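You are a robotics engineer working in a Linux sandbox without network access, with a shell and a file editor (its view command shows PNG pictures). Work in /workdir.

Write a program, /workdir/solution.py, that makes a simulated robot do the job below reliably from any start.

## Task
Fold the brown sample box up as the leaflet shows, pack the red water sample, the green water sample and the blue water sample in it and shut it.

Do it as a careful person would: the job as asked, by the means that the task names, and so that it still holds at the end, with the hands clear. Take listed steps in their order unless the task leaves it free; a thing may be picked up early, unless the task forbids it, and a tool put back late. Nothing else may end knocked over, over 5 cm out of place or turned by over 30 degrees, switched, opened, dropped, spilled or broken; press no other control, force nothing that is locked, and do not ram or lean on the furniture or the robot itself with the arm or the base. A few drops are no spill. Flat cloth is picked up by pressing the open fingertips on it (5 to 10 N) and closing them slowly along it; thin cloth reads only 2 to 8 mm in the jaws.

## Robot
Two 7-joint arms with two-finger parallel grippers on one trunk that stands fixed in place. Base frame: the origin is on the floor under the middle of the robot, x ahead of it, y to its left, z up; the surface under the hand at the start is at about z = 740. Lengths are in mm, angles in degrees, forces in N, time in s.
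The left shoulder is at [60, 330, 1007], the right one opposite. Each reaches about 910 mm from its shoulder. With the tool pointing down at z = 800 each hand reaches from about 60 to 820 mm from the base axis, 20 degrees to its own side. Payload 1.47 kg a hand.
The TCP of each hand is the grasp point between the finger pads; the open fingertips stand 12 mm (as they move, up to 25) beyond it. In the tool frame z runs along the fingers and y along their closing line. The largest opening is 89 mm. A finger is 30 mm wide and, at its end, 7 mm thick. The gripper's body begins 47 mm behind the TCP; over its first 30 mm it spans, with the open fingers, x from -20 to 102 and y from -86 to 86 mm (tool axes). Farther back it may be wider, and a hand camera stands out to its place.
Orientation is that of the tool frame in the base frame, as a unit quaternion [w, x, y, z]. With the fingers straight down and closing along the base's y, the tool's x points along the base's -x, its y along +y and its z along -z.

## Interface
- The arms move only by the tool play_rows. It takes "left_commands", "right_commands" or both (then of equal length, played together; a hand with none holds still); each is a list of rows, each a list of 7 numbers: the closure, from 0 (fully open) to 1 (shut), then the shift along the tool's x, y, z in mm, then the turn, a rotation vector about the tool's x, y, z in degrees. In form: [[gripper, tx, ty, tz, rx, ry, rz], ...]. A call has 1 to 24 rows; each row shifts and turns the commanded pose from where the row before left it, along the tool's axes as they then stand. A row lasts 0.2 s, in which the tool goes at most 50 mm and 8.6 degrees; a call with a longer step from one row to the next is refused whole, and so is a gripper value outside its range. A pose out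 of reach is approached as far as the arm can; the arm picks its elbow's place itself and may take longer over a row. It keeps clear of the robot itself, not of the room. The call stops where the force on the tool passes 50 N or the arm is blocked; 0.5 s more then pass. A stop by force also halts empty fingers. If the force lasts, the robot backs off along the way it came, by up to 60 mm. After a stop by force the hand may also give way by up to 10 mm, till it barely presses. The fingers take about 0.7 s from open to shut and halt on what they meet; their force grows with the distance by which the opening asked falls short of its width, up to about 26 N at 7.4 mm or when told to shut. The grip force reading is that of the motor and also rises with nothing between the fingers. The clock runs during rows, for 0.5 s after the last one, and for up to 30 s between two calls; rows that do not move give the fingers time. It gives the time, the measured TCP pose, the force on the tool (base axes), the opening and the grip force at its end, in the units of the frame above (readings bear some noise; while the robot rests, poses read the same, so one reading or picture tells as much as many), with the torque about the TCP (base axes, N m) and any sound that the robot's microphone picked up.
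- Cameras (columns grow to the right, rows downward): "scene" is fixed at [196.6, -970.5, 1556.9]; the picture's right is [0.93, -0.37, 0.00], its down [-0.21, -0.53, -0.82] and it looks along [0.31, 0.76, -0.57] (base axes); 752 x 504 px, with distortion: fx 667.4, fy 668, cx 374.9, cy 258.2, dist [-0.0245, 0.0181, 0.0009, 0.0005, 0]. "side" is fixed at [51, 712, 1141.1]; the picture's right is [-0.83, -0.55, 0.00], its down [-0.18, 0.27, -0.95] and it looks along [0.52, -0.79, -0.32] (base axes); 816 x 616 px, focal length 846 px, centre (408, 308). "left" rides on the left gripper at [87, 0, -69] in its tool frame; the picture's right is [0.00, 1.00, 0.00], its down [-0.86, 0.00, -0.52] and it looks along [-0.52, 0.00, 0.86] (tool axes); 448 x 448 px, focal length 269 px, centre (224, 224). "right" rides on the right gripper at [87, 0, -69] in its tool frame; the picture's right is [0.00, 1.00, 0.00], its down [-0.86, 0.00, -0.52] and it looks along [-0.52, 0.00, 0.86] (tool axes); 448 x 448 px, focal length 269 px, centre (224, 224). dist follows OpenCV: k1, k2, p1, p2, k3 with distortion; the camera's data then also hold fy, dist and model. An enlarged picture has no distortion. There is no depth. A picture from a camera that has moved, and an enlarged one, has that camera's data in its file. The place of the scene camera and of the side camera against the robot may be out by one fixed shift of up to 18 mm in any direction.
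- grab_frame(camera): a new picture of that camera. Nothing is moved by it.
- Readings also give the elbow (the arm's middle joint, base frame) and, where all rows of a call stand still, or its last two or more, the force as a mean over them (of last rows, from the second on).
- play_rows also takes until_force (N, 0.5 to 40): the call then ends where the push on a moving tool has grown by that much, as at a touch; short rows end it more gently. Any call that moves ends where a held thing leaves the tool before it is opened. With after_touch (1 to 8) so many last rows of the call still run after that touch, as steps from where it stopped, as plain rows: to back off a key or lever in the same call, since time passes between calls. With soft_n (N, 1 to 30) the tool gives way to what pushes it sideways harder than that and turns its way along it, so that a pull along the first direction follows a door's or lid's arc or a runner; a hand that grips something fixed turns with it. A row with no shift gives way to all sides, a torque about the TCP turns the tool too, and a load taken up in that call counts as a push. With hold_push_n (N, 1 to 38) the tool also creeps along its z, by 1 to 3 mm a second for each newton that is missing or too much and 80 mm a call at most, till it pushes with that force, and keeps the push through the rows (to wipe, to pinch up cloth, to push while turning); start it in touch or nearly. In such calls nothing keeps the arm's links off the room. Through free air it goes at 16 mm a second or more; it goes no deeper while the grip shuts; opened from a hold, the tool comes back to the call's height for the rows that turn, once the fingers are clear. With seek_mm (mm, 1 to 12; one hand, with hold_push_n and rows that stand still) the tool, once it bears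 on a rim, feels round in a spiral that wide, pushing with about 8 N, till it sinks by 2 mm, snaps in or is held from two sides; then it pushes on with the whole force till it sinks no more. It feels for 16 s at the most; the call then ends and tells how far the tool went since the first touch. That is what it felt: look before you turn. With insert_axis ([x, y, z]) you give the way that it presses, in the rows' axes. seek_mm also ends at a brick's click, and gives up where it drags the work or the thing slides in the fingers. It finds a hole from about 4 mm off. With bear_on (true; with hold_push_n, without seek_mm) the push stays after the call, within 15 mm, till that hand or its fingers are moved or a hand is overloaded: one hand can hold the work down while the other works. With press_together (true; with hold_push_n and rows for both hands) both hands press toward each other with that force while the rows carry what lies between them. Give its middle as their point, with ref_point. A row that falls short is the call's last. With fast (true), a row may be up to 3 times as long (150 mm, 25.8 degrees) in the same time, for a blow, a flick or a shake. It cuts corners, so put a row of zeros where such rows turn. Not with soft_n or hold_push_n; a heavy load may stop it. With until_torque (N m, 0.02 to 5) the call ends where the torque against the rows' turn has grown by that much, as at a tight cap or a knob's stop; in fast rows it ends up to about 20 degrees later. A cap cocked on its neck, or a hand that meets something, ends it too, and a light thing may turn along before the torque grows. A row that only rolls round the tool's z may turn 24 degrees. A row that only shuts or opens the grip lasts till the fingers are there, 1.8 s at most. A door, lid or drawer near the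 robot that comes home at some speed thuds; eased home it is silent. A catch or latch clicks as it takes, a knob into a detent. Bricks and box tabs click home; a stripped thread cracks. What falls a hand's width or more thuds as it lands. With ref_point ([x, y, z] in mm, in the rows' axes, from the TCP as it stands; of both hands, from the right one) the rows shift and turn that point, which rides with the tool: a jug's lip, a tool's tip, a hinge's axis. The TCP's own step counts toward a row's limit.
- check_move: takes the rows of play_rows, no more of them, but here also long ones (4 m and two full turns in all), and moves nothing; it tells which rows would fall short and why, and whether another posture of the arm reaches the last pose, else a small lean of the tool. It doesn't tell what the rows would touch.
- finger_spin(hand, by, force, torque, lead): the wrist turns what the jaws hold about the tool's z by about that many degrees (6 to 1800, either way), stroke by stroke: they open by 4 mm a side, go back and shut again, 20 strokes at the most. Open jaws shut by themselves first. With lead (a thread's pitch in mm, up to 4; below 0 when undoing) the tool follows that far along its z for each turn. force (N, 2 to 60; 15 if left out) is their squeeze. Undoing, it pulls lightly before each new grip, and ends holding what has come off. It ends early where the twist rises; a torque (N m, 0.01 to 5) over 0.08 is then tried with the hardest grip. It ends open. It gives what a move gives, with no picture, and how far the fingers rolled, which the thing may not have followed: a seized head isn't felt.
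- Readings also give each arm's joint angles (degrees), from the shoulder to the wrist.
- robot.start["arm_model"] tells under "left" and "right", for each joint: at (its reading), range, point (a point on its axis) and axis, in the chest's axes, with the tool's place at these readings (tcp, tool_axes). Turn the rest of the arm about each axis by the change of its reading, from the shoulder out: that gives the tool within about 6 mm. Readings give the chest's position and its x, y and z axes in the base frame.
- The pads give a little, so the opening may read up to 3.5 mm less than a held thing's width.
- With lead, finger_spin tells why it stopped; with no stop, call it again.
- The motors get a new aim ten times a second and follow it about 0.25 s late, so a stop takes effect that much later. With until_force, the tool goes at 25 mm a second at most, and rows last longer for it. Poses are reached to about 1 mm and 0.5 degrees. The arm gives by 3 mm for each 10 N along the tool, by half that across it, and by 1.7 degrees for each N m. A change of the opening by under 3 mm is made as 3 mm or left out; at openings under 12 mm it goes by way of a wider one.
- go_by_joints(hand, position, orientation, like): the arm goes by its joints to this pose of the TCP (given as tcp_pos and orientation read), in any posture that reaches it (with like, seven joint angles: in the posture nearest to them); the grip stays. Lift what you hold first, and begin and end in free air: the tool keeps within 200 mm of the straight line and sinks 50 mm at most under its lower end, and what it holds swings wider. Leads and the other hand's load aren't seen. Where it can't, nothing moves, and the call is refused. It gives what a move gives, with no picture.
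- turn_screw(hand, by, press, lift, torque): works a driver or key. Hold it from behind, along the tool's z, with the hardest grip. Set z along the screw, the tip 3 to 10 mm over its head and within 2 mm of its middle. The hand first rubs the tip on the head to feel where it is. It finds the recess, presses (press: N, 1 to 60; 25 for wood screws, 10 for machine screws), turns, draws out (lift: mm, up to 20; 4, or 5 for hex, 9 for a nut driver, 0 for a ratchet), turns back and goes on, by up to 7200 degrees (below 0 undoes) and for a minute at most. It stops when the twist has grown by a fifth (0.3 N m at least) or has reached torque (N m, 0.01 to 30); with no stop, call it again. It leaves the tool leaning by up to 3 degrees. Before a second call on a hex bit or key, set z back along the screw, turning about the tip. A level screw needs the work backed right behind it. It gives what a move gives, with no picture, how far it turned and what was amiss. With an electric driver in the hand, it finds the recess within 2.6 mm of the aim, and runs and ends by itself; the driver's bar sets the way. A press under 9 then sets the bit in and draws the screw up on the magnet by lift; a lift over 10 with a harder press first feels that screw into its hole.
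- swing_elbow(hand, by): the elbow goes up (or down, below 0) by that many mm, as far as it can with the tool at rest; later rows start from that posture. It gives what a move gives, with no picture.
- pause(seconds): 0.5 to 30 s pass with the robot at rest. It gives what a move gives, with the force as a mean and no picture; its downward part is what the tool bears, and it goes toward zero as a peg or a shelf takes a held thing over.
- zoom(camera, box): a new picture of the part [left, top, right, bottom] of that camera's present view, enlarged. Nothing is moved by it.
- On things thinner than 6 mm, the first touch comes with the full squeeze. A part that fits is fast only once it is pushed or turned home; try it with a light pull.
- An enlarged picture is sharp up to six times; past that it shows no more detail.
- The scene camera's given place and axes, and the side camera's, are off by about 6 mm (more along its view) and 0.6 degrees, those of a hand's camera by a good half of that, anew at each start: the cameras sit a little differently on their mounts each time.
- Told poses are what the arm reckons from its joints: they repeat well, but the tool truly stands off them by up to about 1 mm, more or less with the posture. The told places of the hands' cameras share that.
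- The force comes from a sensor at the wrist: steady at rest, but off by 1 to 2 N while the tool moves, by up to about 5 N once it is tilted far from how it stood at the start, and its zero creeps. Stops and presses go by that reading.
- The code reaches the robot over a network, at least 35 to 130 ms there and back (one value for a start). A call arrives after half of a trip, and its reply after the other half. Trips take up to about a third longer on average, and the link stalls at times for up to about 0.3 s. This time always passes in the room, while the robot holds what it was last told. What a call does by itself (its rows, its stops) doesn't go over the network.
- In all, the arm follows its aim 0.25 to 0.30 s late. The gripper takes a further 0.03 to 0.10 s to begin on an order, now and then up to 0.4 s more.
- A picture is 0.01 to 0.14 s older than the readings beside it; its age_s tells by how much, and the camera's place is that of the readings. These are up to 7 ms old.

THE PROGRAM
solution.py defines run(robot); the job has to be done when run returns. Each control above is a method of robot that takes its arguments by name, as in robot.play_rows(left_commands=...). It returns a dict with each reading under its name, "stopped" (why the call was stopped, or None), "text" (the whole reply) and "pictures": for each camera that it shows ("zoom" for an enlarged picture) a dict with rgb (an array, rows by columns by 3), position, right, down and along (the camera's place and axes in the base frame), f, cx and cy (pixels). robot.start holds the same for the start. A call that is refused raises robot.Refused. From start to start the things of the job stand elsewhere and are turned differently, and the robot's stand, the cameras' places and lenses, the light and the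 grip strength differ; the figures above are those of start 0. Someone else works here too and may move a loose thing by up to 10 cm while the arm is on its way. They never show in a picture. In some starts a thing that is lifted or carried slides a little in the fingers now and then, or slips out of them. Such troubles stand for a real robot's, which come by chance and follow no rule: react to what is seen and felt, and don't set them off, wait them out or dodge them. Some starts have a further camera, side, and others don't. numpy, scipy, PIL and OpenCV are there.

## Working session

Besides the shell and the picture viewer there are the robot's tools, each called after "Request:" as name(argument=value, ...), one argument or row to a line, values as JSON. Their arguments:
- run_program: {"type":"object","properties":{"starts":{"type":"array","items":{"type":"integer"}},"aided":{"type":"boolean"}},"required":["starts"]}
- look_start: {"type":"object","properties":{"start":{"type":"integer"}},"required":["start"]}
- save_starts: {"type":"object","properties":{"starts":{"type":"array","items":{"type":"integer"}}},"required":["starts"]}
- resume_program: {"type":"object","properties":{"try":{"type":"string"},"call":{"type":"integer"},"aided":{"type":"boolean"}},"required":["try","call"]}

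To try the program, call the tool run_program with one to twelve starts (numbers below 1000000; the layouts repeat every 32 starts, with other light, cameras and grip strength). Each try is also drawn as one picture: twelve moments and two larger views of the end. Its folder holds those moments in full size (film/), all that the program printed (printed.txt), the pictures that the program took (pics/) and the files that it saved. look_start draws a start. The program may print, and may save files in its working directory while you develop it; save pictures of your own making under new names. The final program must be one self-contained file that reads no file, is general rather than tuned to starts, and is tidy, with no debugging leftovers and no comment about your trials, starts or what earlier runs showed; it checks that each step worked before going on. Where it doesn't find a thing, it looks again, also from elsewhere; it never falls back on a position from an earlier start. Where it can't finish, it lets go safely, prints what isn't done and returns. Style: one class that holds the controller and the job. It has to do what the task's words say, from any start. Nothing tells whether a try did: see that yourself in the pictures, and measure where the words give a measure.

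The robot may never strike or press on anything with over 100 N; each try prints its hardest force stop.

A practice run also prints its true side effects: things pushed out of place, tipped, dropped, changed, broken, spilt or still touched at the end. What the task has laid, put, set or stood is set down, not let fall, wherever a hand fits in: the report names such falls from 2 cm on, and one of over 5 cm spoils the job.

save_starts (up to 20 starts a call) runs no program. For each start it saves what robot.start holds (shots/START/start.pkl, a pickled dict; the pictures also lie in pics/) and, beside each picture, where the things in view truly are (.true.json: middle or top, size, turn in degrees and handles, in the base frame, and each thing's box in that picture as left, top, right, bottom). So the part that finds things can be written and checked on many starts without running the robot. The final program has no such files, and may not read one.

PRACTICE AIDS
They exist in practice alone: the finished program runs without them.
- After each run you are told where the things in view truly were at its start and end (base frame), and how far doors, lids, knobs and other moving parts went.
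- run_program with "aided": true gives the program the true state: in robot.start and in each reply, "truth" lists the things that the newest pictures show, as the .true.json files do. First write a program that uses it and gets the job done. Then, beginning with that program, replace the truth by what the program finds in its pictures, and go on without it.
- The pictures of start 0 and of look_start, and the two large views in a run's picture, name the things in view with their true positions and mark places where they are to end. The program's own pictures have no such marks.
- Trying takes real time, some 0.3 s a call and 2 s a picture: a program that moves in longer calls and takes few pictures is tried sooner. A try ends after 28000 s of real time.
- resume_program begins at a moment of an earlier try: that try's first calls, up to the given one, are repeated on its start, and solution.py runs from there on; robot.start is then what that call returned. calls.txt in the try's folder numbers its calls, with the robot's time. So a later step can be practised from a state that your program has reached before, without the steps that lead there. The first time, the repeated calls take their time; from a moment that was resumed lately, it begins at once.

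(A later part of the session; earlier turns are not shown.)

```bash
cd /workdir && cat src/60_place.py src/50_samples.py; cat dev/devsub.py; cat exp/faults.py
```

```text
    # ---- Where the box should stand, so that both hands can work on it. ----

    def ease(self, index, place=None):
        """The margin with which the hands could do a step of those to do, with the box at `place`."""
        with self.supposing(place, {panel: angle for name in self.todo[:index] for panel, angle in FOLDS[name][0].items()}):
            choice = self.choose_pair(self.step_for(self.todo[index]))
        return choice.margin if choice else 0.0

    def steps_doable(self, place, margin, first=0):
        return next((k for k in range(first, len(self.todo)) if self.ease(k, place) <= margin), len(self.todo))

    def standing_room(self, place):
        """How far the box's floor lies within the table's edges, and its outline before the leaflet."""
        with self.supposing(place):
            floor = [self.at(x, y) for x in (-HALF_X, HALF_X) for y in (-HALF_Y, HALF_Y)]
            outline = self.outline()
        return vec(self.on_table(floor).min(), self.off_leaflet(self.on_top(outline)).min())

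    def swept(self, path):
        """The convex polygon that the box covers on its way along the path."""
        corners = []
        for place in path:
            with self.supposing(place):
                corners.append(self.outline())
        return cv2.convexHull(np.vstack(corners))[:, 0]

    def in_the_way(self, path):
        """The samples on the table that the box would meet on the path."""
        loose = self.loose_samples()
        gaps = np.full(3 * len(loose), np.inf)
        for place in path[1:]:
            gaps = np.minimum(gaps, outside(self.swept([place]), self.sample_balls(loose)[:, :2]))
        now = outside(self.outline(), self.sample_balls(loose)[:, :2])
        return [colour for colour, near in zip(loose, (gaps < np.minimum(now - 2, 20)).reshape(-1, 3)) if near.any()]

    def drag_tracks(self, path, sides=SIDES):
        """The ways in which a hand can have the box by a standing side all along the path."""
        def grip(side, camera, place, height=16.0, opening=0.0):
            with self.supposing(place):
                return grip_pose(self.at(SIDES[side] * HALF_X, 0, height), tool_axes(self.yaw + camera), 0.0)[:2] + (opening,)

        tracks, lid, opening = [], self.box_balls(over=75.0), 22.0 if self.packed else 50.0
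        for side, camera in itertools.product(sides, (90, 270)):
            descent = np.array([self.arm_balls(grip(side, camera, None, height, opening)) for height in range(16, 180, 20)])
            if self.angles.get(f"{side} side", 0.0) > 60 and gap_between(descent, lid) > 4:
                tracks.append([grip(side, camera, path[0], opening=opening), *(grip(side, camera, place) for place in path)])
        return tracks

    def drag_path(self, goal):
        """A path on which the box can be slid to the goal: turning first, meanwhile or last; or None."""
        start = vec(*self.centre, self.yaw)
        goal = vec(*goal[:2], self.yaw + wrap(goal[2] - self.yaw))
        least, paths = np.minimum(self.standing_room(start) - 3, 10), []
        for corner in ((start + goal) / 2, vec(*goal[:2], start[2]), vec(*start[:2], goal[2])):
            path = self.stages([start, corner, goal], [12, 12, 4])
            if all((self.standing_room(place) > least).all() for place in path[::2]):
                paths.append((len(self.in_the_way(path[::-3][::-1])), len(paths), path))
        for _, _, path in sorted(paths):
            if self.choose_one(self.drag_tracks([path[0], *path[::-5][::-1]])) and self.can_park(self.in_the_way(path), path):
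                return path
        return None

    def better_place(self):
        """The path to a place at which more of the next steps can be done than here, as many as possible; or None."""
        ranked = []
        for place in itertools.product(range(380, 621, 30), range(-210, 151, 30), range(-180, 180, 30)):
            swing = abs(wrap(place[2] - self.yaw))
            if swing < 135 and (self.standing_room(place) > (15, 20)).all():
                crowd = len(self.in_the_way([None, place]))
                ranked.append((np.linalg.norm(place[:2] - self.centre) / 60 + swing / 30 + 2 * crowd, place))
        best, most, hard = None, self.steps_doable(None, 2.0), []
        for _, place in sorted(ranked):
            if most == len(self.todo):
                break
            failed = next((k for k in dict.fromkeys([*hard, *range(most, -1, -1)]) if self.ease(k, place) <= 5.0), None)
            if failed is not None:
                hard = [failed] + [k for k in hard if k != failed][:2]
            elif path := self.drag_path(place):
                best, most = path, self.steps_doable(place, 5.0, most + 1)
        return best

    def drag(self, path, sides=SIDES):
        """Clears the way, takes the box by a standing side and slides it along the path. The side is left upright."""
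        for colour in self.in_the_way(path):
            self.park(colour, path)
        tracks = self.drag_tracks(path, sides)
        choice = self.choose_one(tracks)
        if choice is None:
            raise Trouble("no hand can slide the box")
        hand, other, before = choice.hand, HANDS[choice.hand == "left"], vec(*self.centre, self.yaw)
        self.hover({hand: tracks[choice.index][0], other: self.rest_pose(other)}, [hand])
        track = self.drag_tracks(path + np.linspace(vec(*self.centre, self.yaw) - before, 0, len(path)), sides)[choice.index]
        self.move(hand, track[:1], 15.0)
        self.set_opening(hand, 0.0)
        self.stroke(hand, track[2:])
        self.wait(8.0)
        self.set_opening(hand, track[0][2])
        self.centre, self.yaw = path[-1][:2], path[-1][2]
        self.lift_off([hand])

    def square_sides(self):
        """Holds each side upright for a while: on a side that leans out, the ear stands in the inner wall's way."""
        for side in SIDES:
            path = np.tile((*self.centre, self.yaw), (2, 1))
            if self.choose_one(self.drag_tracks(path, [side])):
                self.drag(path, [side])

    # ---- The samples. ----

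    def loose_samples(self):
        return [colour for colour in SLOTS if colour not in self.packed]

    def sample_balls(self, colours):
        return np.array([(*(self.samples[colour][0] + k * level(self.samples[colour][1])[:2]), self.table + SAMPLE / 2, 16.0)
                         for colour in colours for k in (-23, 0, 23)]).reshape(-1, 4)

    def holding(self, grip, centre, angle, floor=0.0, opening=None):
        """The pose in which the hand has a lying sample in the given grip: (camera's heading from its axis, lean)."""
        camera, lean = grip
        width = SAMPLE_LENGTH if camera % 180 else SAMPLE
        axes = tool_axes(angle + camera, -lean * level(angle + camera))
        depth = (SAMPLE / 2 - max(9.0, 5 + FINGER_HALF * sin(lean))) / cos(lean)
        point = grip_pose(vec(*centre, self.table + floor + SAMPLE / 2) + depth * axes[:, 2], axes, width)[0]
        return point, axes, width if opening is None else min(width + opening, FULL_OPEN)

    def choose_carry(self, colour, places, cameras):
        """The best hand, grip and jaw opening to take a sample to one of the places (centre, heading, floor), or None."""
        obstacles = np.vstack([self.box_balls(), self.sample_balls(set(SLOTS) - {colour})])
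        for gap, margin in ((24.0, 2.5), (12.0, 2.5), (8.0, 6.0)):
            plans = list(itertools.product(itertools.product(cameras, (0, 20, 35)), range(len(places))))
            options = [[*(self.holding(grip, *self.samples[colour], opening=more) for more in (gap, 0.0)), self.holding(grip, *places[k])]
                       for grip, k in plans]
            choice = self.choose_one(options, [obstacles - (0, 0, 0, margin)],
                                     [0.15 * lean + 4 * (camera % 180 > 0) + 0.2 * k for (camera, lean), k in plans])
            if choice:
                grip, k = plans[choice.index]
                return choice.hand, grip, gap, places[k]
        return None

    def carry(self, colour, places, cameras=SIDE_GRIP):
        """Takes a sample, after a close look at it, and sets it down on one of the places; tells whether it arrived."""
        for _ in range(4):
            plan = self.choose_carry(colour, places, cameras)
            if plan is None:
                return False
            hand, grip, gap, place = plan
            other = HANDS[hand == "left"]
            centre, angle = self.samples[colour]
            self.travel({hand: self.holding(grip, centre, angle, opening=30.0), other: self.rest_pose(other)}, self.headroom() + 15)
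            sighting = self.sight_sample([self.view(hand)], colour)
            if sighting is None:
                self.find_samples([colour])
                continue
            self.samples[colour] = sighting[0], angle + wrap(2 * (sighting[1] - angle)) / 2
            if np.linalg.norm(self.samples[colour][0] - centre) < 12 and abs(self.samples[colour][1] - angle) < 15:
                break
        else:
            raise Trouble(f"the {colour} sample cannot be seen from close by")
        pick, put = self.holding(grip, *self.samples[colour], opening=gap), self.holding(grip, *place, opening=-8.0)
        self.move(hand, [self.raised(pick, self.headroom())])
        self.move(hand, [pick], 15.0)
        self.set_opening(hand, put[2])
        if self.pose(hand)[2] < put[2] + 3:
            raise Trouble(f"the {colour} sample is not between the fingers")
        self.carrier = hand
        if not self.set_down(hand, put):
            self.set_down(hand, pick[:2] + put[2:])
            raise Trouble(f"something is in the way of the {colour} sample")
        self.samples[colour] = vec(*place[0]), place[1]
        return True

    def set_down(self, hand, pose):
        """Brings what the hand holds to the pose and lets it go on touch; tells whether it got down so far."""
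        self.travel({hand: pose}, self.headroom() - 8, gentle=True)
        if self.pose(hand)[2] < pose[2] + 3:
            raise Trouble("the sample has slipped out")
        if not self.touch(hand, pose[0] - self.aim[hand][0] + 12 * UP, 6.0, 10.0):
            self.touch(hand, -16 * UP, 3.0)
        if self.aim[hand][0][2] > pose[0][2] + 25:
            return False
        self.set_opening(hand, pose[2] + 15)
        self.carrier = None
        self.lift_off([hand])
        return True

    def parking_places(self, colour, path):
        """Places on free table to which a hand can take a sample, clear of the box on its path and of the work on it; or None."""
        with self.supposing(path[-1], dict.fromkeys(PANELS, 0.0)):
            elbow_room = [self.at(x, y)[:2] for x in (-165, 165) for y in (-50, 220)] + [self.at(0, y)[:2] for y in (-200, 320)]
            keep_out = cv2.convexHull(np.float32([*self.outline(), *elbow_room]))[:, 0]
        spots = MAP[::5, ::5].reshape(-1, 2)
        spots = spots[(self.on_table(spots) > 42) & (spots[:, 0] > 230)]
        gaps = distance.cdist(spots, [self.samples[other][0] for other in SLOTS])
        others = np.delete(gaps, list(SLOTS).index(colour), 1).min(1)
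        free = (others > 85) & (outside(self.swept(path), spots) > 48) & (self.off_leaflet(self.on_top(spots)) > 60)
        room = np.min([outside(keep_out, spots), others - 50, self.on_table(spots)], 0)
        scores = np.minimum(room, 70) - 0.02 * np.linalg.norm(spots - self.samples[colour][0], axis=1)
        best = []
        for shoulder, limit in itertools.product(SHOULDERS.values(), (620, 700, 780)):
            reach = np.linalg.norm(spots - shoulder, axis=1)
            score = np.where(free & (room > 0) & (260 < reach) & (reach < limit), scores - 0.2 * np.maximum(reach - 660, 0), -np.inf)
            best.append((score.max(), *spots[np.argmax(score)], heading(spots[np.argmax(score)] - shoulder)))
        for score, x, y, bearing in sorted(set(best), reverse=True):
            places = [(vec(x, y), bearing + angle, 0.0) for angle in (0, 180, 90, 270)]
            if np.isfinite(score) and self.choose_carry(colour, places, ANY_GRIP):
                return places
        return None

    def park(self, colour, path):
        places = self.parking_places(colour, path)
        if not (places and self.carry(colour, places, ANY_GRIP)):
            raise Trouble(f"the {colour} sample cannot be laid aside")

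    def can_park(self, colours, path):
        with self.supposing():
            for colour in colours:
                places = self.parking_places(colour, path)
                if places is None:
                    return False
                self.samples[colour] = places[0][:2]
        return True

    def slots(self, colour):
        """A sample's place in the box, lengthwise from front to back and either way round: (centre, heading, floor)."""
        return [(self.at(SLOTS[colour], 4)[:2], self.yaw + end, CARD) for end in (90, -90)]

    def in_slot(self, colour):
        centre, angle = self.samples[colour]
        across, along = turn(-self.yaw * UP)[:2, :2] @ (centre - self.centre)
        return colour not in self.unseen and abs(across - SLOTS[colour]) < 14 and abs(along - 4) < 22 and abs(cos(angle - self.yaw)) < sin(15)

    def pack(self, colour):
        """Lays a sample into the box, by way of another place if no hand can do so directly."""
        if not self.carry(colour, self.slots(colour)):
            self.park(colour, [None])
            if not self.carry(colour, self.slots(colour)):
                raise Trouble(f"the {colour} sample cannot be brought to the box")


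import pickle, time, traceback
np.set_printoptions(precision=1, suppress=True, linewidth=200)
SHORT = {'left side':'Ls','right side':'Rs','left front ear':'Lf','right front ear':'Rf','left back ear':'Lb','right back ear':'Rb','front wall':'A','wall top':'B','inner wall':'C','back wall':'D','lid':'L','left wing':'Lw','right wing':'Rw','flap':'F'}
PIV = {'right side':(81.5,0),'left side':(-81.5,0),'front wall':(0,-66.5),'back wall':(0,66.5)}
STATE = ("table", "borders", "leaflet", "mounts", "centre", "yaw", "angles", "samples", "packed", "todo", "model", "chest", "girth", "shunned")


class Proxy:
    def __init__(self, robot, dev):
        self._r, self._d = robot, dev
        self.start, self.Refused = robot.start, robot.Refused

    def __getattr__(self, name):
        f = getattr(self._r, name)
        def call(**k):
            r = f(**k)
            self._d.calls += 1
            self._d.note(r)
            return r
        return call


class Dev(BoxPacker):
    guided = False

    def __init__(self, robot, resume=None):
        self.calls, self.th, self.fresh, self.shots, self.states, self.tag, self.quiet = 0, {}, set(), [], {}, "", False
        self.file = open("log.txt", "w")
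        proxy = Proxy(robot, self)
        self.note(robot.start)
        if resume:
            self.calls, state = resume
            proxy.start = {**proxy.pause(seconds=0.5), "arm_model": state["model"]}
        super().__init__(proxy)
        if resume:
            self.__dict__.update(state)
            for h in HANDS:
                w = self.aim[h][2]
                self.aim[h] = self.aim[h][:2] + (0.0 if w < 2 else FULL_OPEN if w > 87 else w,)

    def log(self, *a):
        print(f"[{self.calls} {self.reading['time_s']:.0f}s]", *a, file=self.file, flush=True)

    def note(self, r):
        t = r.get("truth")
        if t:
            t = t.get("things", []) if isinstance(t, dict) else t
            names = [x["name"].replace("brown sample box", "").replace("lid wing", "wing").replace("lid flap", "flap").replace(" water sample", "").strip() or "box" for x in t]
            self.th.update(zip(names, t))
            self.fresh |= set(names)

    def true_place(self):
        if "box" not in self.fresh:
            return None
        A, B = [(0, 0)], [self.th["box"]["centre"][:2]]
        for k, p in PIV.items():
            if k in self.fresh:
                A.append(p); B.append(self.th[k]["pivot"][:2])
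        a, b = np.array(A) @ [1, 1j], np.array(B) @ [1, 1j]
        r = np.exp(1j * np.radians(self.th["box"]["yaw"]))
        if len(A) > 3:
            r = np.sum((b - b.mean()) * np.conj(a - a.mean())); r /= abs(r)
        c = b.mean() - r * a.mean()
        return vec(c.real, c.imag), float(np.degrees(np.angle(r)))

    def true_angles(self):
        return {k: self.th[k]["now"] for k in SHORT if k in self.th}

    def state(self):
        return pickle.loads(pickle.dumps({k: getattr(self, k) for k in STATE}))

    def save(self):
        self.states[self.calls] = self.state()
        pickle.dump((self.shots, self.states), open("dev.pkl", "wb"))

    def view(self, hand, picture=None):
        if hand == "left" or self.calls != getattr(self, "last_view", -1):
            self.fresh = set()
        v = super().view(hand, picture)
        self.last_view = self.calls
        st = self.state(); st.pop("model")
        self.shots.append(dict(call=self.calls, hand=hand, tag=self.tag, state=st, fresh=set(self.fresh), truth=dict(self.th), place=self.true_place(),
                               reading={k: x for k, x in self.reading.items() if k not in ("pictures", "text", "truth", "arm_model")}))
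        return v

    def compare(self, what, loose=()):
        place = self.true_place()
        text = f"{what} at {self.centre} {self.yaw:.1f} " + " ".join(f"{SHORT[k]}={self.angles[k]:.0f}" for k in loose)
        if place:
            e, a = self.centre - place[0], wrap(self.yaw - place[1])
            bad = np.linalg.norm(e) > 4 or abs(a) > 1.6
            text += f" err {e} {a:.1f} {'VISION-OFF' if bad else ''} true " + " ".join(f"{SHORT[k]}={x:.0f}" for k, x in self.true_angles().items() if abs(x) > 1.5)
            if self.guided:
                if bad:
                    self.centre, self.yaw = place
                if what.startswith("check"):
                    self.angles.update(self.true_angles())
        self.log("##", text)

    def survey(self):
        self.tag = "survey"
        super().survey()
        self.compare("survey")
        self.log("## table", round(self.table, 1), [(round(heading(n)), round(l)) for n, l in self.borders], "leaflet", self.leaflet and (round(heading(self.leaflet[0])), round(self.leaflet[1])), self.samples)

    def fit_box(self, *a, **k):
        c, y = self.centre, self.yaw
        r = super().fit_box(*a, **k)
        if self.tag.startswith("hover"):
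            self.log("## agreement", round(r, 2), round(np.linalg.norm(self.centre - c), 1), round(self.yaw - y, 1))
        return r

    def hover(self, goals, hands):
        self.tag = "hover " + self.todo[0]
        super().hover(goals, hands)
        self.compare("hover")

    def check_box(self, guesses=({},), *a, **k):
        loose = list(guesses[0])
        self.tag = "check " + ",".join(loose)
        n = len(self.shots)
        super().check_box(guesses, *a, **k)
        self.compare(f"check{(len(self.shots) - n) // 2} {self.found:.2f} {self.unseen or ''}", loose)

    def locate_box(self, views, *a):
        r = super().locate_box(views, *a)
        self.found = self.rim_match(views, {})[1]
        if not r:
            self.log("## LOST", round(self.found, 2))
        return r

    def plan_flight(self, *a):
        r = super().plan_flight(*a)
        if r[0].min() < 10:
            self.log("## TIGHT", r[0][0].round(), r[0].min().round(), r[0][-1].round(), int((r[0] < 10).sum()), len(r[0]))
        return r

    def untwist(self, hands):
        before = [self.joints(h) for h in HANDS]
        r = super().untwist(hands)
        if r:
            self.log("## UNTWIST", *before, *[self.joints(h) for h in HANDS])
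        return r

    def extra_views(self):
        pass

    def insist(self, what, attempt, done):
        self.save()
        self.log("#### ", what)
        def tried():
            try:
                attempt()
            except (Trouble, self.robot.Refused) as e:
                self.log("## TROUBLE", e)
                raise
        super().insist(what, tried, done)

    def choose_pair(self, step):
        c = super().choose_pair(step)
        self.last_choice = c
        return c

    def bear_down(self, hand, force):
        c = self.last_choice
        self.log("## pair", round(c.margin), c.worker, c.index, c.holder, c.hold)
        super().bear_down(hand, force)

    def drag(self, path, *a):
        self.log("## square" if a else "## drag", path[0], "->", path[-1], self.in_the_way(path))
        super().drag(path, *a)

    def carry(self, colour, places, *a):
        self.tag = "carry " + colour
        self.log("## carry", colour, self.samples[colour], "->", places[0][:2])
        r = super().carry(colour, places, *a)
        self.log("## carried", r, self.samples[colour])
        return r

    def choose_carry(self, *a):
        r = super().choose_carry(*a)
        self.log("## grip", r and r[:3])
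        return r

    def st(self, hand, tag=""):
        p, R = self.pose(hand), np.array([self.way(1, 0), self.way(0, 1), UP])
        tip = p[0] + p[1][:, 2] * tip_reach(p[2])
        self.log(tag, hand[0], "tip", R @ (tip - self.at(0, 0)), "e", R @ (p[0] - self.aim[hand][0]), "F", R @ self.force(hand), "w", round(p[2], 1), round(self.aim[hand][2], 1), "g", self.reading[hand + "_gripper_force"])

    def play(self, tracks, **o):
        stop = super().play(tracks, **o)
        for hand in tracks:
            self.st(hand, f"{len(tracks[hand]):2d}")
        for l in self.reading["text"].split("\n"):
            if "short" in l:
                self.log("## SHORT", l[:200])
        if stop and "as much as was asked" not in stop:
            self.log("## STOP", stop[:120])
        for l in self.reading["text"].split("\n"):
            if l.startswith("heard"):
                self.log("## SOUND", l)
        return stop

    def wait(self, seconds):
        super().wait(seconds)
        if self.watch and self.todo and self.todo[0] in self.watched:
            self.st(self.last_choice.worker, "wait")
            self.peek(self.last_choice.worker)

    def peek(self, hand, tag=""):
        self.robot.grab_frame(camera=self.peek_with or hand)
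        self.log("## peek", tag, " ".join(f"{SHORT[k]}={x:.0f}" for k, x in self.true_angles().items() if abs(x) > 1.5 and SHORT[k] in self.watch))

    watch, chunk, peek_with = (), 99, None

    def stroke(self, hand, track):
        if not (self.watch and self.todo and self.todo[0] in self.watched):
            return super().stroke(hand, track)
        for k in range(0, len(track), self.chunk):
            super().stroke(hand, track[k:k + self.chunk])
            if np.abs(self.force(hand)).max() > 1.5:
                self.peek(hand)

    def raise_elbows(self):
        before = [vec(*self.reading[h + "_elbow"]) for h in HANDS]
        super().raise_elbows()
        self.log("elbows", *[(b.round(), (self.reading[h + "_elbow"] - b).round(), round(np.linalg.norm(self.inverse(h, [self.pose(h)])[1][0, 3] - self.reading[h + "_elbow"]))) for h, b in zip(HANDS, before)])

    def do_job(self):
        try:
            super().do_job()
        except Exception:
            self.log("## CRASH", traceback.format_exc())
            raise

    def run(self):
        super().run()
        self.save()
        self.log("## END", self.todo)
class Faulty(Dev):
    def __init__(self, robot, resume=None):
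        super().__init__(robot, resume)
        self.rng = np.random.default_rng(int(abs(robot.start["left_tcp_pos"][0]) * 10))
        names = list(FOLDS)
        self.moves = {names[self.rng.integers(0, 6)], names[self.rng.integers(6, 12)], names[self.rng.integers(12, 14)]}
        self.faults = dict(zip(self.rng.permutation(list(SLOTS)), ("sample", "box", "slip")))
        self.bad_tuck = self.rng.random() < 0.5
        self.slip = False
        self.log("## FAULTS", self.moves, self.faults, self.bad_tuck)

    def jolt(self):
        return self.rng.uniform(30, 100) * level(self.rng.uniform(0, 360))[:2], self.rng.uniform(-25, 25)

    def move_box(self):
        shift, swing = self.jolt()
        self.centre, self.yaw = self.centre + shift, self.yaw + swing
        self.samples.update({colour: self.slots(colour)[0][:2] for colour in self.packed})
        self.log("## FAULT box", shift, round(swing))

    def fold(self, name):
        global TUCK
        if name in self.moves:
            self.moves.discard(name)
            for _ in range(8):
                with self.supposing():
                    self.move_box()
                    place, good = (self.centre, self.yaw), self.ease(0) > 2 and all(outside(self.outline(), self.sample_balls(self.loose_samples())[:, :2]) > 40)
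                if good:
                    self.centre, self.yaw = place
                    self.log("## FAULT applied")
                    break
        elif name == "lid" and self.bad_tuck:
            self.bad_tuck, TUCK = False, -8.0
            self.log("## FAULT tuck")
        try:
            super().fold(name)
        finally:
            TUCK = 7.0

    def pack(self, colour):
        fault = self.faults.pop(colour, None)
        if fault == "box":
            self.move_box()
        if fault == "sample":
            shift, swing = self.jolt()
            self.samples[colour] = self.samples[colour][0] + shift, self.samples[colour][1] + swing
            self.log("## FAULT sample", shift, round(swing))
        self.slip = fault == "slip"
        super().pack(colour)

    def set_down(self, hand, pose):
        if self.slip:
            self.slip = False
            share = self.rng.choice([0.0, 0.5, 1.0])
            point, axes, opening = self.aim[hand]
            self.travel({hand: pose if share == 1 else (point + share * (pose[0] - point), axes, opening)}, self.headroom() - 8, gentle=True)
            self.set_opening(hand, opening + 20)
            self.set_opening(hand, opening)
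            self.log("## FAULT slip", share)
        return super().set_down(hand, pose)


def run(robot):
    Faulty(robot, RESUME).run()
```

```bash
cd /workdir && cat src/25_see.py
```

```text
    # ---- Seeing, with the cameras on the hands. ----

    def view(self, hand, picture=None):
        """A picture, prepared for measuring; `clear` marks where the robot itself is not in the way."""
        picture = picture or self.robot.grab_frame(camera=hand)["pictures"][hand]
        logs = np.log(cv2.GaussianBlur(picture["rgb"].astype(np.float32), (0, 0), 0.7) + 10)
        view = SimpleNamespace(hand=hand, logs=logs, light=logs.mean(2), warmth=logs[..., 0] - logs[..., 2],
                               position=vec(*picture["position"]), f=picture["f"], middle=vec(picture["cx"], picture["cy"]) - 0.5,
                               axes=np.column_stack([picture[axis] for axis in ("right", "down", "along")]))
        view.clear = np.zeros_like(view.light)
        view.clear[3:-35, 3:-3] = 1
        for side in HANDS:
            balls = self.arm_balls(self.pose(side), None if side == hand else self.forward(side, self.joints(side)[None])[2][0])
            for pixel, depth, radius in zip(self.project(view, balls[:, :3]), (balls[:, :3] - view.position) @ view.axes[:, 2], balls[:, 3]):
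                if depth > 1.6 * radius + 20:
                    cv2.circle(view.clear, tuple(int(v) for v in pixel), int(view.f * (radius + 6) / (depth - 0.3 * radius)), 0, -1)
        return view

    def project(self, view, points):
        mount = self.mounts[view.hand]
        local = ((points - view.position) @ view.axes - mount[:3]) @ turn(mount[3:])
        return view.middle + view.f * local[..., :2] / np.maximum(local[..., 2:], 1.0)

    def from_above(self, view, image, height=0.0):
        """The image laid out on the level plane `height` over the table, cell by cell of the map."""
        return pick(image, self.project(view, np.dstack([MAP, np.full(MAP.shape[:2], self.table + height)])))

    def shape_in(self, view, angles=None):
        """The part of the picture that the box covers."""
        rotations, shifts = self.frames(angles)
        mask = np.zeros(view.light.shape, np.uint8)
        for rotation, shift, (_, _, _, outline) in zip(rotations, shifts, PANELS.values()):
            for z in (-1.0, 1.0):
                corners = self.project(view, np.array([(x, y, z) for x, y in outline]) @ rotation.T + shift)
                cv2.fillPoly(mask, [np.clip(corners * 16, -1e6, 1e6).astype(np.int32)], 1, shift=4)
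        return mask.astype(np.float32)

    def contour(self, view):
        """The box's outline against its surroundings: panel numbers, flat points, pixels and outward directions."""
        faces = RIM_POINT + np.multiply.outer((-CARD / 2, CARD / 2), UP)[:, None]
        low, high, ahead = self.project(view, self.placed(RIM_PANEL, np.array([*faces, faces[0] + RIM_WAY])))
        across = (ahead - low)[:, ::-1] * (1, -1)
        across /= np.linalg.norm(across, axis=1, keepdims=True) + 1e-9
        mask, found = self.shape_in(view), []
        for outward in (across, -across):
            upper = (np.sum((high - low) * outward, 1) > 0)[:, None]
            pixels = np.where(upper, high, low)
            good = (pick(mask, pixels + 2 * outward) + pick(mask, pixels + 5 * outward) < 0.2) & (pick(mask, pixels - 2 * outward) > 0.5)
            good &= pick(view.clear, pixels + 4 * outward) * pick(view.clear, pixels - 4 * outward) > 0.9
            found.append((RIM_PANEL[good], np.where(upper, faces[1], faces[0])[good], pixels[good], outward[good]))
        return [np.concatenate(parts) for parts in zip(*found)]

    @staticmethod
    def edge_near(view, pixels, outward, reach):
        """How far out from each pixel the card ends, and how plainly."""
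        offsets = np.arange(-reach - 1.5, reach + 1.6, 0.5)
        lines = pixels[:, None] + offsets[None, :, None] * outward[:, None]
        aside = outward[:, None, ::-1] * (1, -1)
        warmth, light = (sum(pick(image, lines + k * aside) for k in (-1, 0, 1)) / 3 for image in (view.warmth, view.light))
        steps = warmth[:, :-4] - warmth[:, 4:] + 0.12 * np.tanh(np.abs(light[:, :-4] - light[:, 4:]) / 0.4)
        best, rows = 1 + np.argmax(steps[:, 1:-1], 1), np.arange(len(pixels))
        before, peak, after = (steps[rows, best + k] for k in (-1, 0, 1))
        fine = np.clip(0.5 * (after - before) / np.maximum(2 * peak - before - after, 1e-6), -1, 1)
        return offsets[best + 2] + 0.5 * fine, peak

    def fit_box(self, views, calibrate=False):
        """Moves the model of the box onto its outline in the views; returns the share of the outline that is confirmed.

        Bent creases that nothing locks may give a little. To `calibrate` is to fit the cameras' mounts too."""
        def adopt(values):
            self.centre, self.yaw, self.angles = values[:2], values[2], {**self.angles, **dict(zip(loose, values[3:]))}
            if calibrate:
                self.mounts = dict(zip(HANDS, values[-12:].reshape(2, 6)))

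        def misfit(values):
            adopt(values)
            errors = [weights * np.sum((self.project(view, self.placed(panels, points)) - targets) * outward, 1)
                      for view, panels, points, targets, outward, weights in matches]
            return np.concatenate(errors + [(values - first) / spread])

        loose = [name for name, angle in self.angles.items() if abs(angle) > 5 and ("wall top" in self.todo or name not in LOCKED)]
        first, spread = vec(*self.centre, self.yaw, *map(self.angles.get, loose)), vec(10, 10, 3, *[2] * len(loose))
        if calibrate:
            first = np.concatenate([first, *self.mounts.values()])
            spread = np.concatenate([spread, *[(2, 2, 2, 0.25, 0.25, 0.25)] * 2])
        fits = []
        for reaches in ((9, 5, 3), (3, 3)):
            values = first
            for reach in reaches:
                adopt(values)
                matches = []
                for view in views:
                    panels, points, pixels, outward = self.contour(view)
                    offsets, strength = self.edge_near(view, pixels, outward, reach)
                    matches.append((view, panels, points, pixels + offsets[:, None] * outward, outward, np.clip(strength / 0.2, 0, 1)))
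                values = optimize.least_squares(misfit, values, loss="soft_l1" if reach > 5 else "cauchy", f_scale=0.7,
                                                x_scale=spread, max_nfev=8).x
            adopt(values)
            fits.append((self.agreement(views), values))
        share, values = max(fits, key=lambda fit: fit[0])
        adopt(values)
        return share

    def agreement(self, views):
        """The share of the expected outline that the views show, in the direction in which it is least."""
        hits, total = np.zeros(2), np.full(2, 6.0)
        for view in views:
            panels, points, pixels, outward = self.contour(view)
            offsets, strength = self.edge_near(view, pixels, outward, 5)
            spots = self.placed(panels, points)
            for k, way in enumerate((self.way(1, 0), self.way(0, 1))):
                shift = self.project(view, spots + way) - pixels
                share = np.sum(shift * outward, 1) ** 2 / (np.sum(shift ** 2, 1) + 1e-9)
                hits[k] += share @ ((np.abs(offsets) < 2) & (strength > 0.05))
                total[k] += share.sum()
        return float((hits / total).min())

    @staticmethod
    def edge_maps(view):
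        """For twelve directions, how much the picture speaks for (up to 0.6) or against (-0.4) an edge that runs so."""
        slopes, maps = np.array([slope_of(view.light), slope_of(view.warmth)]), []
        for angle in range(0, 180, 15):
            along, across = (np.linalg.norm(slopes @ np.float32(level(angle + a)[:2]), axis=0) for a in (0, 90))
            kernel = np.exp(-np.sum(((np.indices((9, 9)).T - 4) @ turn(angle * UP)[:2, :2] / (3.0, 0.5)) ** 2, 2))
            strength = np.maximum(cv2.filter2D(across - 1.3 * along, -1, kernel / kernel.sum()), 0)
            strength = cv2.GaussianBlur(cv2.dilate(strength / (strength + 0.02), np.ones((3, 3))), (0, 0), 0.8)
            maps.append(strength - 0.4)
        return np.array(maps)

    def rim_match(self, views, angles):
        """How well the edges that the box would show with these angles match those in the views: in sum, and per pixel."""
        rotations, shifts = self.frames(angles)
        bends = vec(180, *({**self.angles, **angles}.get(name, 0.0) for name in NAMES[1:]))
        edge = bends[RIM_CREASE] > 35
        panels = RIM_PANEL[edge]
        points, ahead = (np.einsum("nij,nj->ni", rotations[panels], flat[edge]) + shifts[panels] for flat in (RIM_POINT, RIM_POINT + 6 * RIM_WAY))
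        total, length = 0.0, 200.0
        for view in views:
            eyes = np.einsum("kji,kj->ki", rotations, view.position - shifts)[:, None]
            ends = (points - shifts[:, None]) @ rotations
            behind = (eyes[..., 2] * ends[..., 2] < 0) & (np.abs(ends[..., 2]) > CARD / 2)
            hits = ends + (eyes - ends) * np.where(behind, ends[..., 2] / (ends[..., 2] - eyes[..., 2] + 1e-9), 0)[..., None]
            cells = np.clip(hits[..., :2] + 300.5, 0, 599).astype(int)
            seen = ~np.any(behind & (CHART[cells[..., 1], cells[..., 0]] == np.arange(len(NAMES))[:, None]), 0)
            pixels = self.project(view, points[seen])
            ways = self.project(view, ahead[seen]) - pixels
            lengths = np.linalg.norm(ways, axis=1)
            cover = np.exp(-distance.cdist(pixels, pixels, "sqeuclidean") / 14.0) @ lengths / 6.6
            columns, rows = np.clip(pixels + 0.5, 0, vec(*view.light.shape[::-1]) - 1).astype(int).T
            directions = np.round(np.degrees(np.arctan2(ways[:, 1], ways[:, 0])) / 15).astype(int) % 12
            weights = view.clear[rows, columns] * lengths / np.maximum(cover, 1.0)
            total, length = total + view.edges[directions, rows, columns] @ weights, length + weights.sum()
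        return total, total / length

    def measure(self, views, creases, *sweeps):
        """Bends a chain of creases, singly and in opposed pairs, by each sweep of angles in turn to match the views best."""
        least = vec(*(-45 if name in EARS else 0 for name in creases))
        first = angles = vec(*(self.angles.get(name, 0.0) for name in creases))
        singles = np.eye(len(creases))
        for sweep, way in itertools.product(sweeps, [*singles, *(singles[:-1] - singles[1:])]):
            trials = [angles] + [trial for trial in angles + np.outer(sweep, way) if np.all((least <= trial) & (trial < 112))]
            angles = max(trials, key=lambda trial: self.rim_match(views, dict(zip(creases, trial)))[0] - 0.4 * np.minimum(np.abs(trial - first), 25).sum())
        self.angles = {**self.angles, **dict(zip(creases, angles))}

    def locate_box(self, views, guesses, turns):
        """Finds the box, from where it was or else anywhere, and the angles of the creases for which there are guesses.
        Tells whether the views agree with the result."""
        for view in views:
            view.edges = self.edge_maps(view)
        start, fits = (self.centre, self.yaw, self.angles), []
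        for anywhere in (False, True):
            for guess in guesses:
                self.centre, self.yaw, self.angles = *start[:2], {**start[2], **guess}
                if anywhere:
                    self.search_box(views, turns)
                self.fit_box(views)
                self.measure(views, list(guess), range(-120, 121, 5), range(-10, 11, 2))
                for name in (*EARS, "left side", "right side") if set(EARS) & set(self.todo) else ():
                    self.measure(views, [name], range(-30, 31, 3))
                self.fit_box(views)
                total, match = self.rim_match(views, {})
                surprise = sum(min(abs(self.angles[name] - angle), 25) for name, angle in guess.items())
                fits.append((total - 2.5 * surprise, match, self.centre, self.yaw, self.angles))
            _, match, self.centre, self.yaw, self.angles = max(fits, key=lambda fit: fit[0])
            if match > (0.2 if anywhere else 0.28):
                return True
        self.centre, self.yaw, self.angles = start
        return False

    def search_box(self, views, turns):
        """Tries the box's outline at every place of the map, turned by each of `turns`, and adopts the best."""
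        slopes = []
        for view in views:
            slope = slope_of(cv2.GaussianBlur(self.from_above(view, view.warmth), (0, 0), 0.8))
            slope *= (cv2.erode(self.from_above(view, view.clear), np.ones((5, 5))) > 0.9)[..., None]
            slopes.append(cv2.GaussianBlur(slope / (np.linalg.norm(slope, axis=2, keepdims=True) + 0.02), (0, 0), 1.0))
        best, half = (-np.inf,), 85
        for self.yaw in self.yaw + np.asarray(turns):
            score = 0
            for view, slope in zip(views, slopes):
                rays = self.placed(RIM_PANEL, RIM_POINT) - view.position
                spots = view.position[:2] + rays[:, :2] * (self.table - view.position[2]) / rays[:, 2:] - self.centre
                shape = np.zeros((2 * half + 1,) * 2, np.float32)
                for number in range(len(PANELS)):
                    cv2.fillPoly(shape, [((spots[RIM_PANEL == number] / CELL + half) * 16).astype(np.int32)], 1, shift=4)
                rim = slope_of(cv2.morphologyEx(shape, cv2.MORPH_CLOSE, np.ones((3, 3))))
                score = score + sum(cv2.filter2D(slope[..., k], -1, rim[..., k], borderType=cv2.BORDER_CONSTANT) for k in (0, 1))
            cell = np.unravel_index(np.argmax(score), score.shape)
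            best = max(best, (score[cell], *MAP[cell], wrap(self.yaw)))
        self.centre, self.yaw = vec(*best[1:3]), best[3]

    def sample_match(self, view, tint, centres, angle, floor, spread):
        """For a sample at each of the centres, the share of its outline across which its colour fades, within `spread` mm."""
        points = SAMPLE_POINTS @ turn(angle * UP).T + vec(*centres.mean(0), self.table + floor)
        corners = self.project(view, points)
        hull = cv2.convexHull(corners.astype(np.float32), returnPoints=False)[:, 0]
        hull = np.append(hull, hull[0])
        edges = np.diff(corners[hull], axis=0)
        lengths = np.linalg.norm(edges, axis=1) + 1e-6
        marks = np.interp(np.linspace(0, lengths.sum(), 40, endpoint=False), [0, *np.cumsum(lengths)], range(len(hull)))
        edge, part = marks.astype(int), (marks % 1)[:, None]
        rim = (1 - part) * points[hull[edge]] + part * points[hull[edge + 1]]
        outward = (edges / lengths[:, None])[edge, ::-1] * (1, -1) * (1 + spread * view.f / np.linalg.norm(points[0] - view.position))
        pixels = self.project(view, rim + np.pad(centres - centres.mean(0), ((0, 0), (0, 1)))[:, None])
        steps = (pick(tint, pixels - outward) - pick(tint, pixels + outward)) * (pick(view.clear, pixels + outward) > 0.9)
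        return np.mean(steps / (np.abs(steps) + 0.15), 1)

    def fit_sample(self, tinted, centre, angles, floor, reach):
        """(Match, centre, heading) of the best fitting sample within `reach` of the centre, in pairs of a view and its tint."""
        shifts = np.linspace(-reach, reach, 17)
        centres = centre + np.array(list(itertools.product(shifts, shifts)))
        matches = np.array([[self.sample_match(view, tint, centres, angle, floor, reach / 10) for angle in angles] for view, tint in tinted])
        match = np.sort(matches, 0)[len(tinted) // 2:].mean(0)
        row, column = np.unravel_index(np.argmax(match), match.shape)
        return match.max(), centres[column], wrap(angles[row])

    def sight_sample(self, views, colour, floor=0.0):
        """(Centre, heading of the cap) of a sample that lies `floor` over the table, or None if the views don't show it."""
        tinted, guesses = [], []
        for view in views:
            red, green, blue = view.logs.transpose(2, 0, 1)
            tint = {"red": np.minimum(red - green - 0.6, red - green - 1.5 * (green - blue) - 0.2),
                    "green": np.minimum(green - red - 0.2, green - blue - 0.1),
                    "blue": np.minimum(blue - red - 0.4, blue - green - 0.2)}[colour]
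            size = 2 + int(7 * view.f / (view.position[2] - self.table))
            tinted.append((view, cv2.morphologyEx(np.minimum(tint, 0.2), cv2.MORPH_CLOSE, np.ones((size | 1,) * 2))))
            labels, _ = ndimage.label(cv2.morphologyEx(np.uint8(tinted[-1][1] * view.clear > 0), cv2.MORPH_OPEN, np.ones((3, 3))))
            sizes = np.bincount(labels.ravel())[1:]
            for label in 1 + np.argsort(-sizes)[:min(3, np.sum(sizes > 25))]:
                ray = view.axes @ vec(*(np.argwhere(labels == label).mean(0)[::-1] - view.middle), view.f)
                spot = view.position + ray * (self.table + floor + 20 - view.position[2]) / ray[2]
                if unit(ray)[2] < -0.4 and self.on_table(spot) > -80:
                    guesses.append(self.fit_sample(tinted[-1:], spot[:2], np.arange(0, 360, 15), floor, 36.0))
        fits = [self.fit_sample(tinted, centre, angle + np.add.outer((0, 180), np.arange(-12, 13, 2)).ravel(), floor, 8.0)
                for _, centre, angle in sorted(guesses, key=lambda guess: -guess[0])[:3]]
        match, centre, angle = max(fits, key=lambda fit: fit[0], default=(0.0, None, None))
        return (centre, angle) if match > 0.3 else None

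    def edge_cells(self, view):
        """The cells of the map where the view shows an edge beside box and samples, its slope, and whether it is brown on white."""
        clear = cv2.erode(self.from_above(view, view.clear * (1 - self.shape_in(view))), np.ones((5, 5))) > 0.9
        for centre, _ in self.samples.values():
            clear &= np.linalg.norm(MAP - centre, axis=2) > 55
        light, warmth = (slope_of(self.from_above(view, cv2.GaussianBlur(image, (0, 0), 0.8))) for image in (view.light, view.warmth))
        slope = light + warmth * np.sign(np.sum(light * warmth, 2, keepdims=True))
        edge = clear & (np.linalg.norm(slope, axis=2) > 0.04)
        drawn = (np.linalg.norm(warmth, axis=2) > 0.05) & (np.sum(light * warmth, 2) < -0.004)
        return MAP[edge], slope[edge], drawn[edge]

    def on_table(self, points):
        """How far the points lie within the table's edges."""
        points = np.asarray(points)[..., :2]
        return np.min([limit - points @ normal for normal, limit in self.borders] + [np.full(points.shape[:-1], 999.0)], 0)

    def on_top(self, spots):
        return np.column_stack([spots, np.full(len(spots), self.table)])

    def off_leaflet(self, points):
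        """How far the points lie before the leaflet, which leans back from its foot."""
        if self.leaflet is None:
            return np.full(len(points), 999.0)
        normal, foot = self.leaflet
        heights = points[:, 2] - self.table
        return np.maximum((foot - points[:, :2] @ normal) * cos(25) + heights * sin(25), heights - 280)

    @staticmethod
    def line_votes(spots, slopes, angles):
        """How much edge lies along each straight line, by the heading of its normal and its distance in cells."""
        votes = []
        for angle in angles:
            weights = np.abs(slopes @ level(angle)[:2]) - 3 * np.abs(slopes @ level(angle + 90)[:2])
            cells = np.clip(spots @ level(angle)[:2] / CELL + 0.5, 0, 160).astype(int)
            votes.append(np.bincount(cells, np.clip(weights / 0.06, 0, 1) * (cells > 15), 161)[:160])
        votes = ndimage.uniform_filter1d(np.array(votes), 3) * CELL
        return votes - ndimage.uniform_filter1d(votes, 15)

    def find_table(self, edges):
        """Finds the table's edges beside the box and before it: long straight lines, beyond the samples, on which the views agree."""
        self.borders, angles = [], np.arange(70, 291)
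        least = [max([0.0] + [(centre - self.centre) @ level(angle)[:2] for centre, _ in self.samples.values()]) + 14 for angle in angles]
        while len(self.borders) < 5:
            votes = np.array([self.line_votes(spots[inside] - self.centre, slopes[inside], angles)
                              for spots, slopes, _ in edges for inside in [self.on_table(spots) > 14]])
            support = (votes.sum(0) - votes.max(0)) * np.less.outer(least, CELL * np.arange(votes.shape[2]))
            index, far = np.unravel_index(np.argmax(support), support.shape)
            if support.max() < 260:
                return
            normal = level(angles[index])[:2]
            self.borders.append((normal, far * CELL + normal @ self.centre))

    def find_leaflet(self, edges):
        """Finds the largest patch of drawings on the table, and the line along its foot."""
        def cells(spots):
            return tuple(np.round((spots - MAP[0, 0]) / CELL).astype(int).T[::-1])

        marks = np.concatenate([spots[drawn & (self.on_table(spots) > 20)] for spots, _, drawn in edges])
        density = np.zeros(MAP.shape[:2])
        np.add.at(density, cells(marks), 1)
        labels, _ = ndimage.label(ndimage.gaussian_filter(density, 5) > 0.06)
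        sizes = np.bincount(labels[cells(marks)], minlength=2)[1:]
        self.leaflet = None
        if sizes.max() > 100:
            patch = labels == 1 + np.argmax(sizes)
            marks = marks[patch[cells(marks)]]
            angles = heading(marks.mean(0) - self.centre) + np.arange(-50, 51)
            patch = ndimage.binary_dilation(patch, iterations=5)
            sharpness = sum(np.sum(self.line_votes(spots[near] - self.centre, slopes[near], angles) ** 2, 1)
                            for spots, slopes, _ in edges for near in [patch[cells(spots)] & (self.on_table(spots) > 20)])
            normal = level(angles[np.argmax(sharpness)])[:2]
            self.leaflet = normal, np.percentile(marks @ normal, 2) - 15
```

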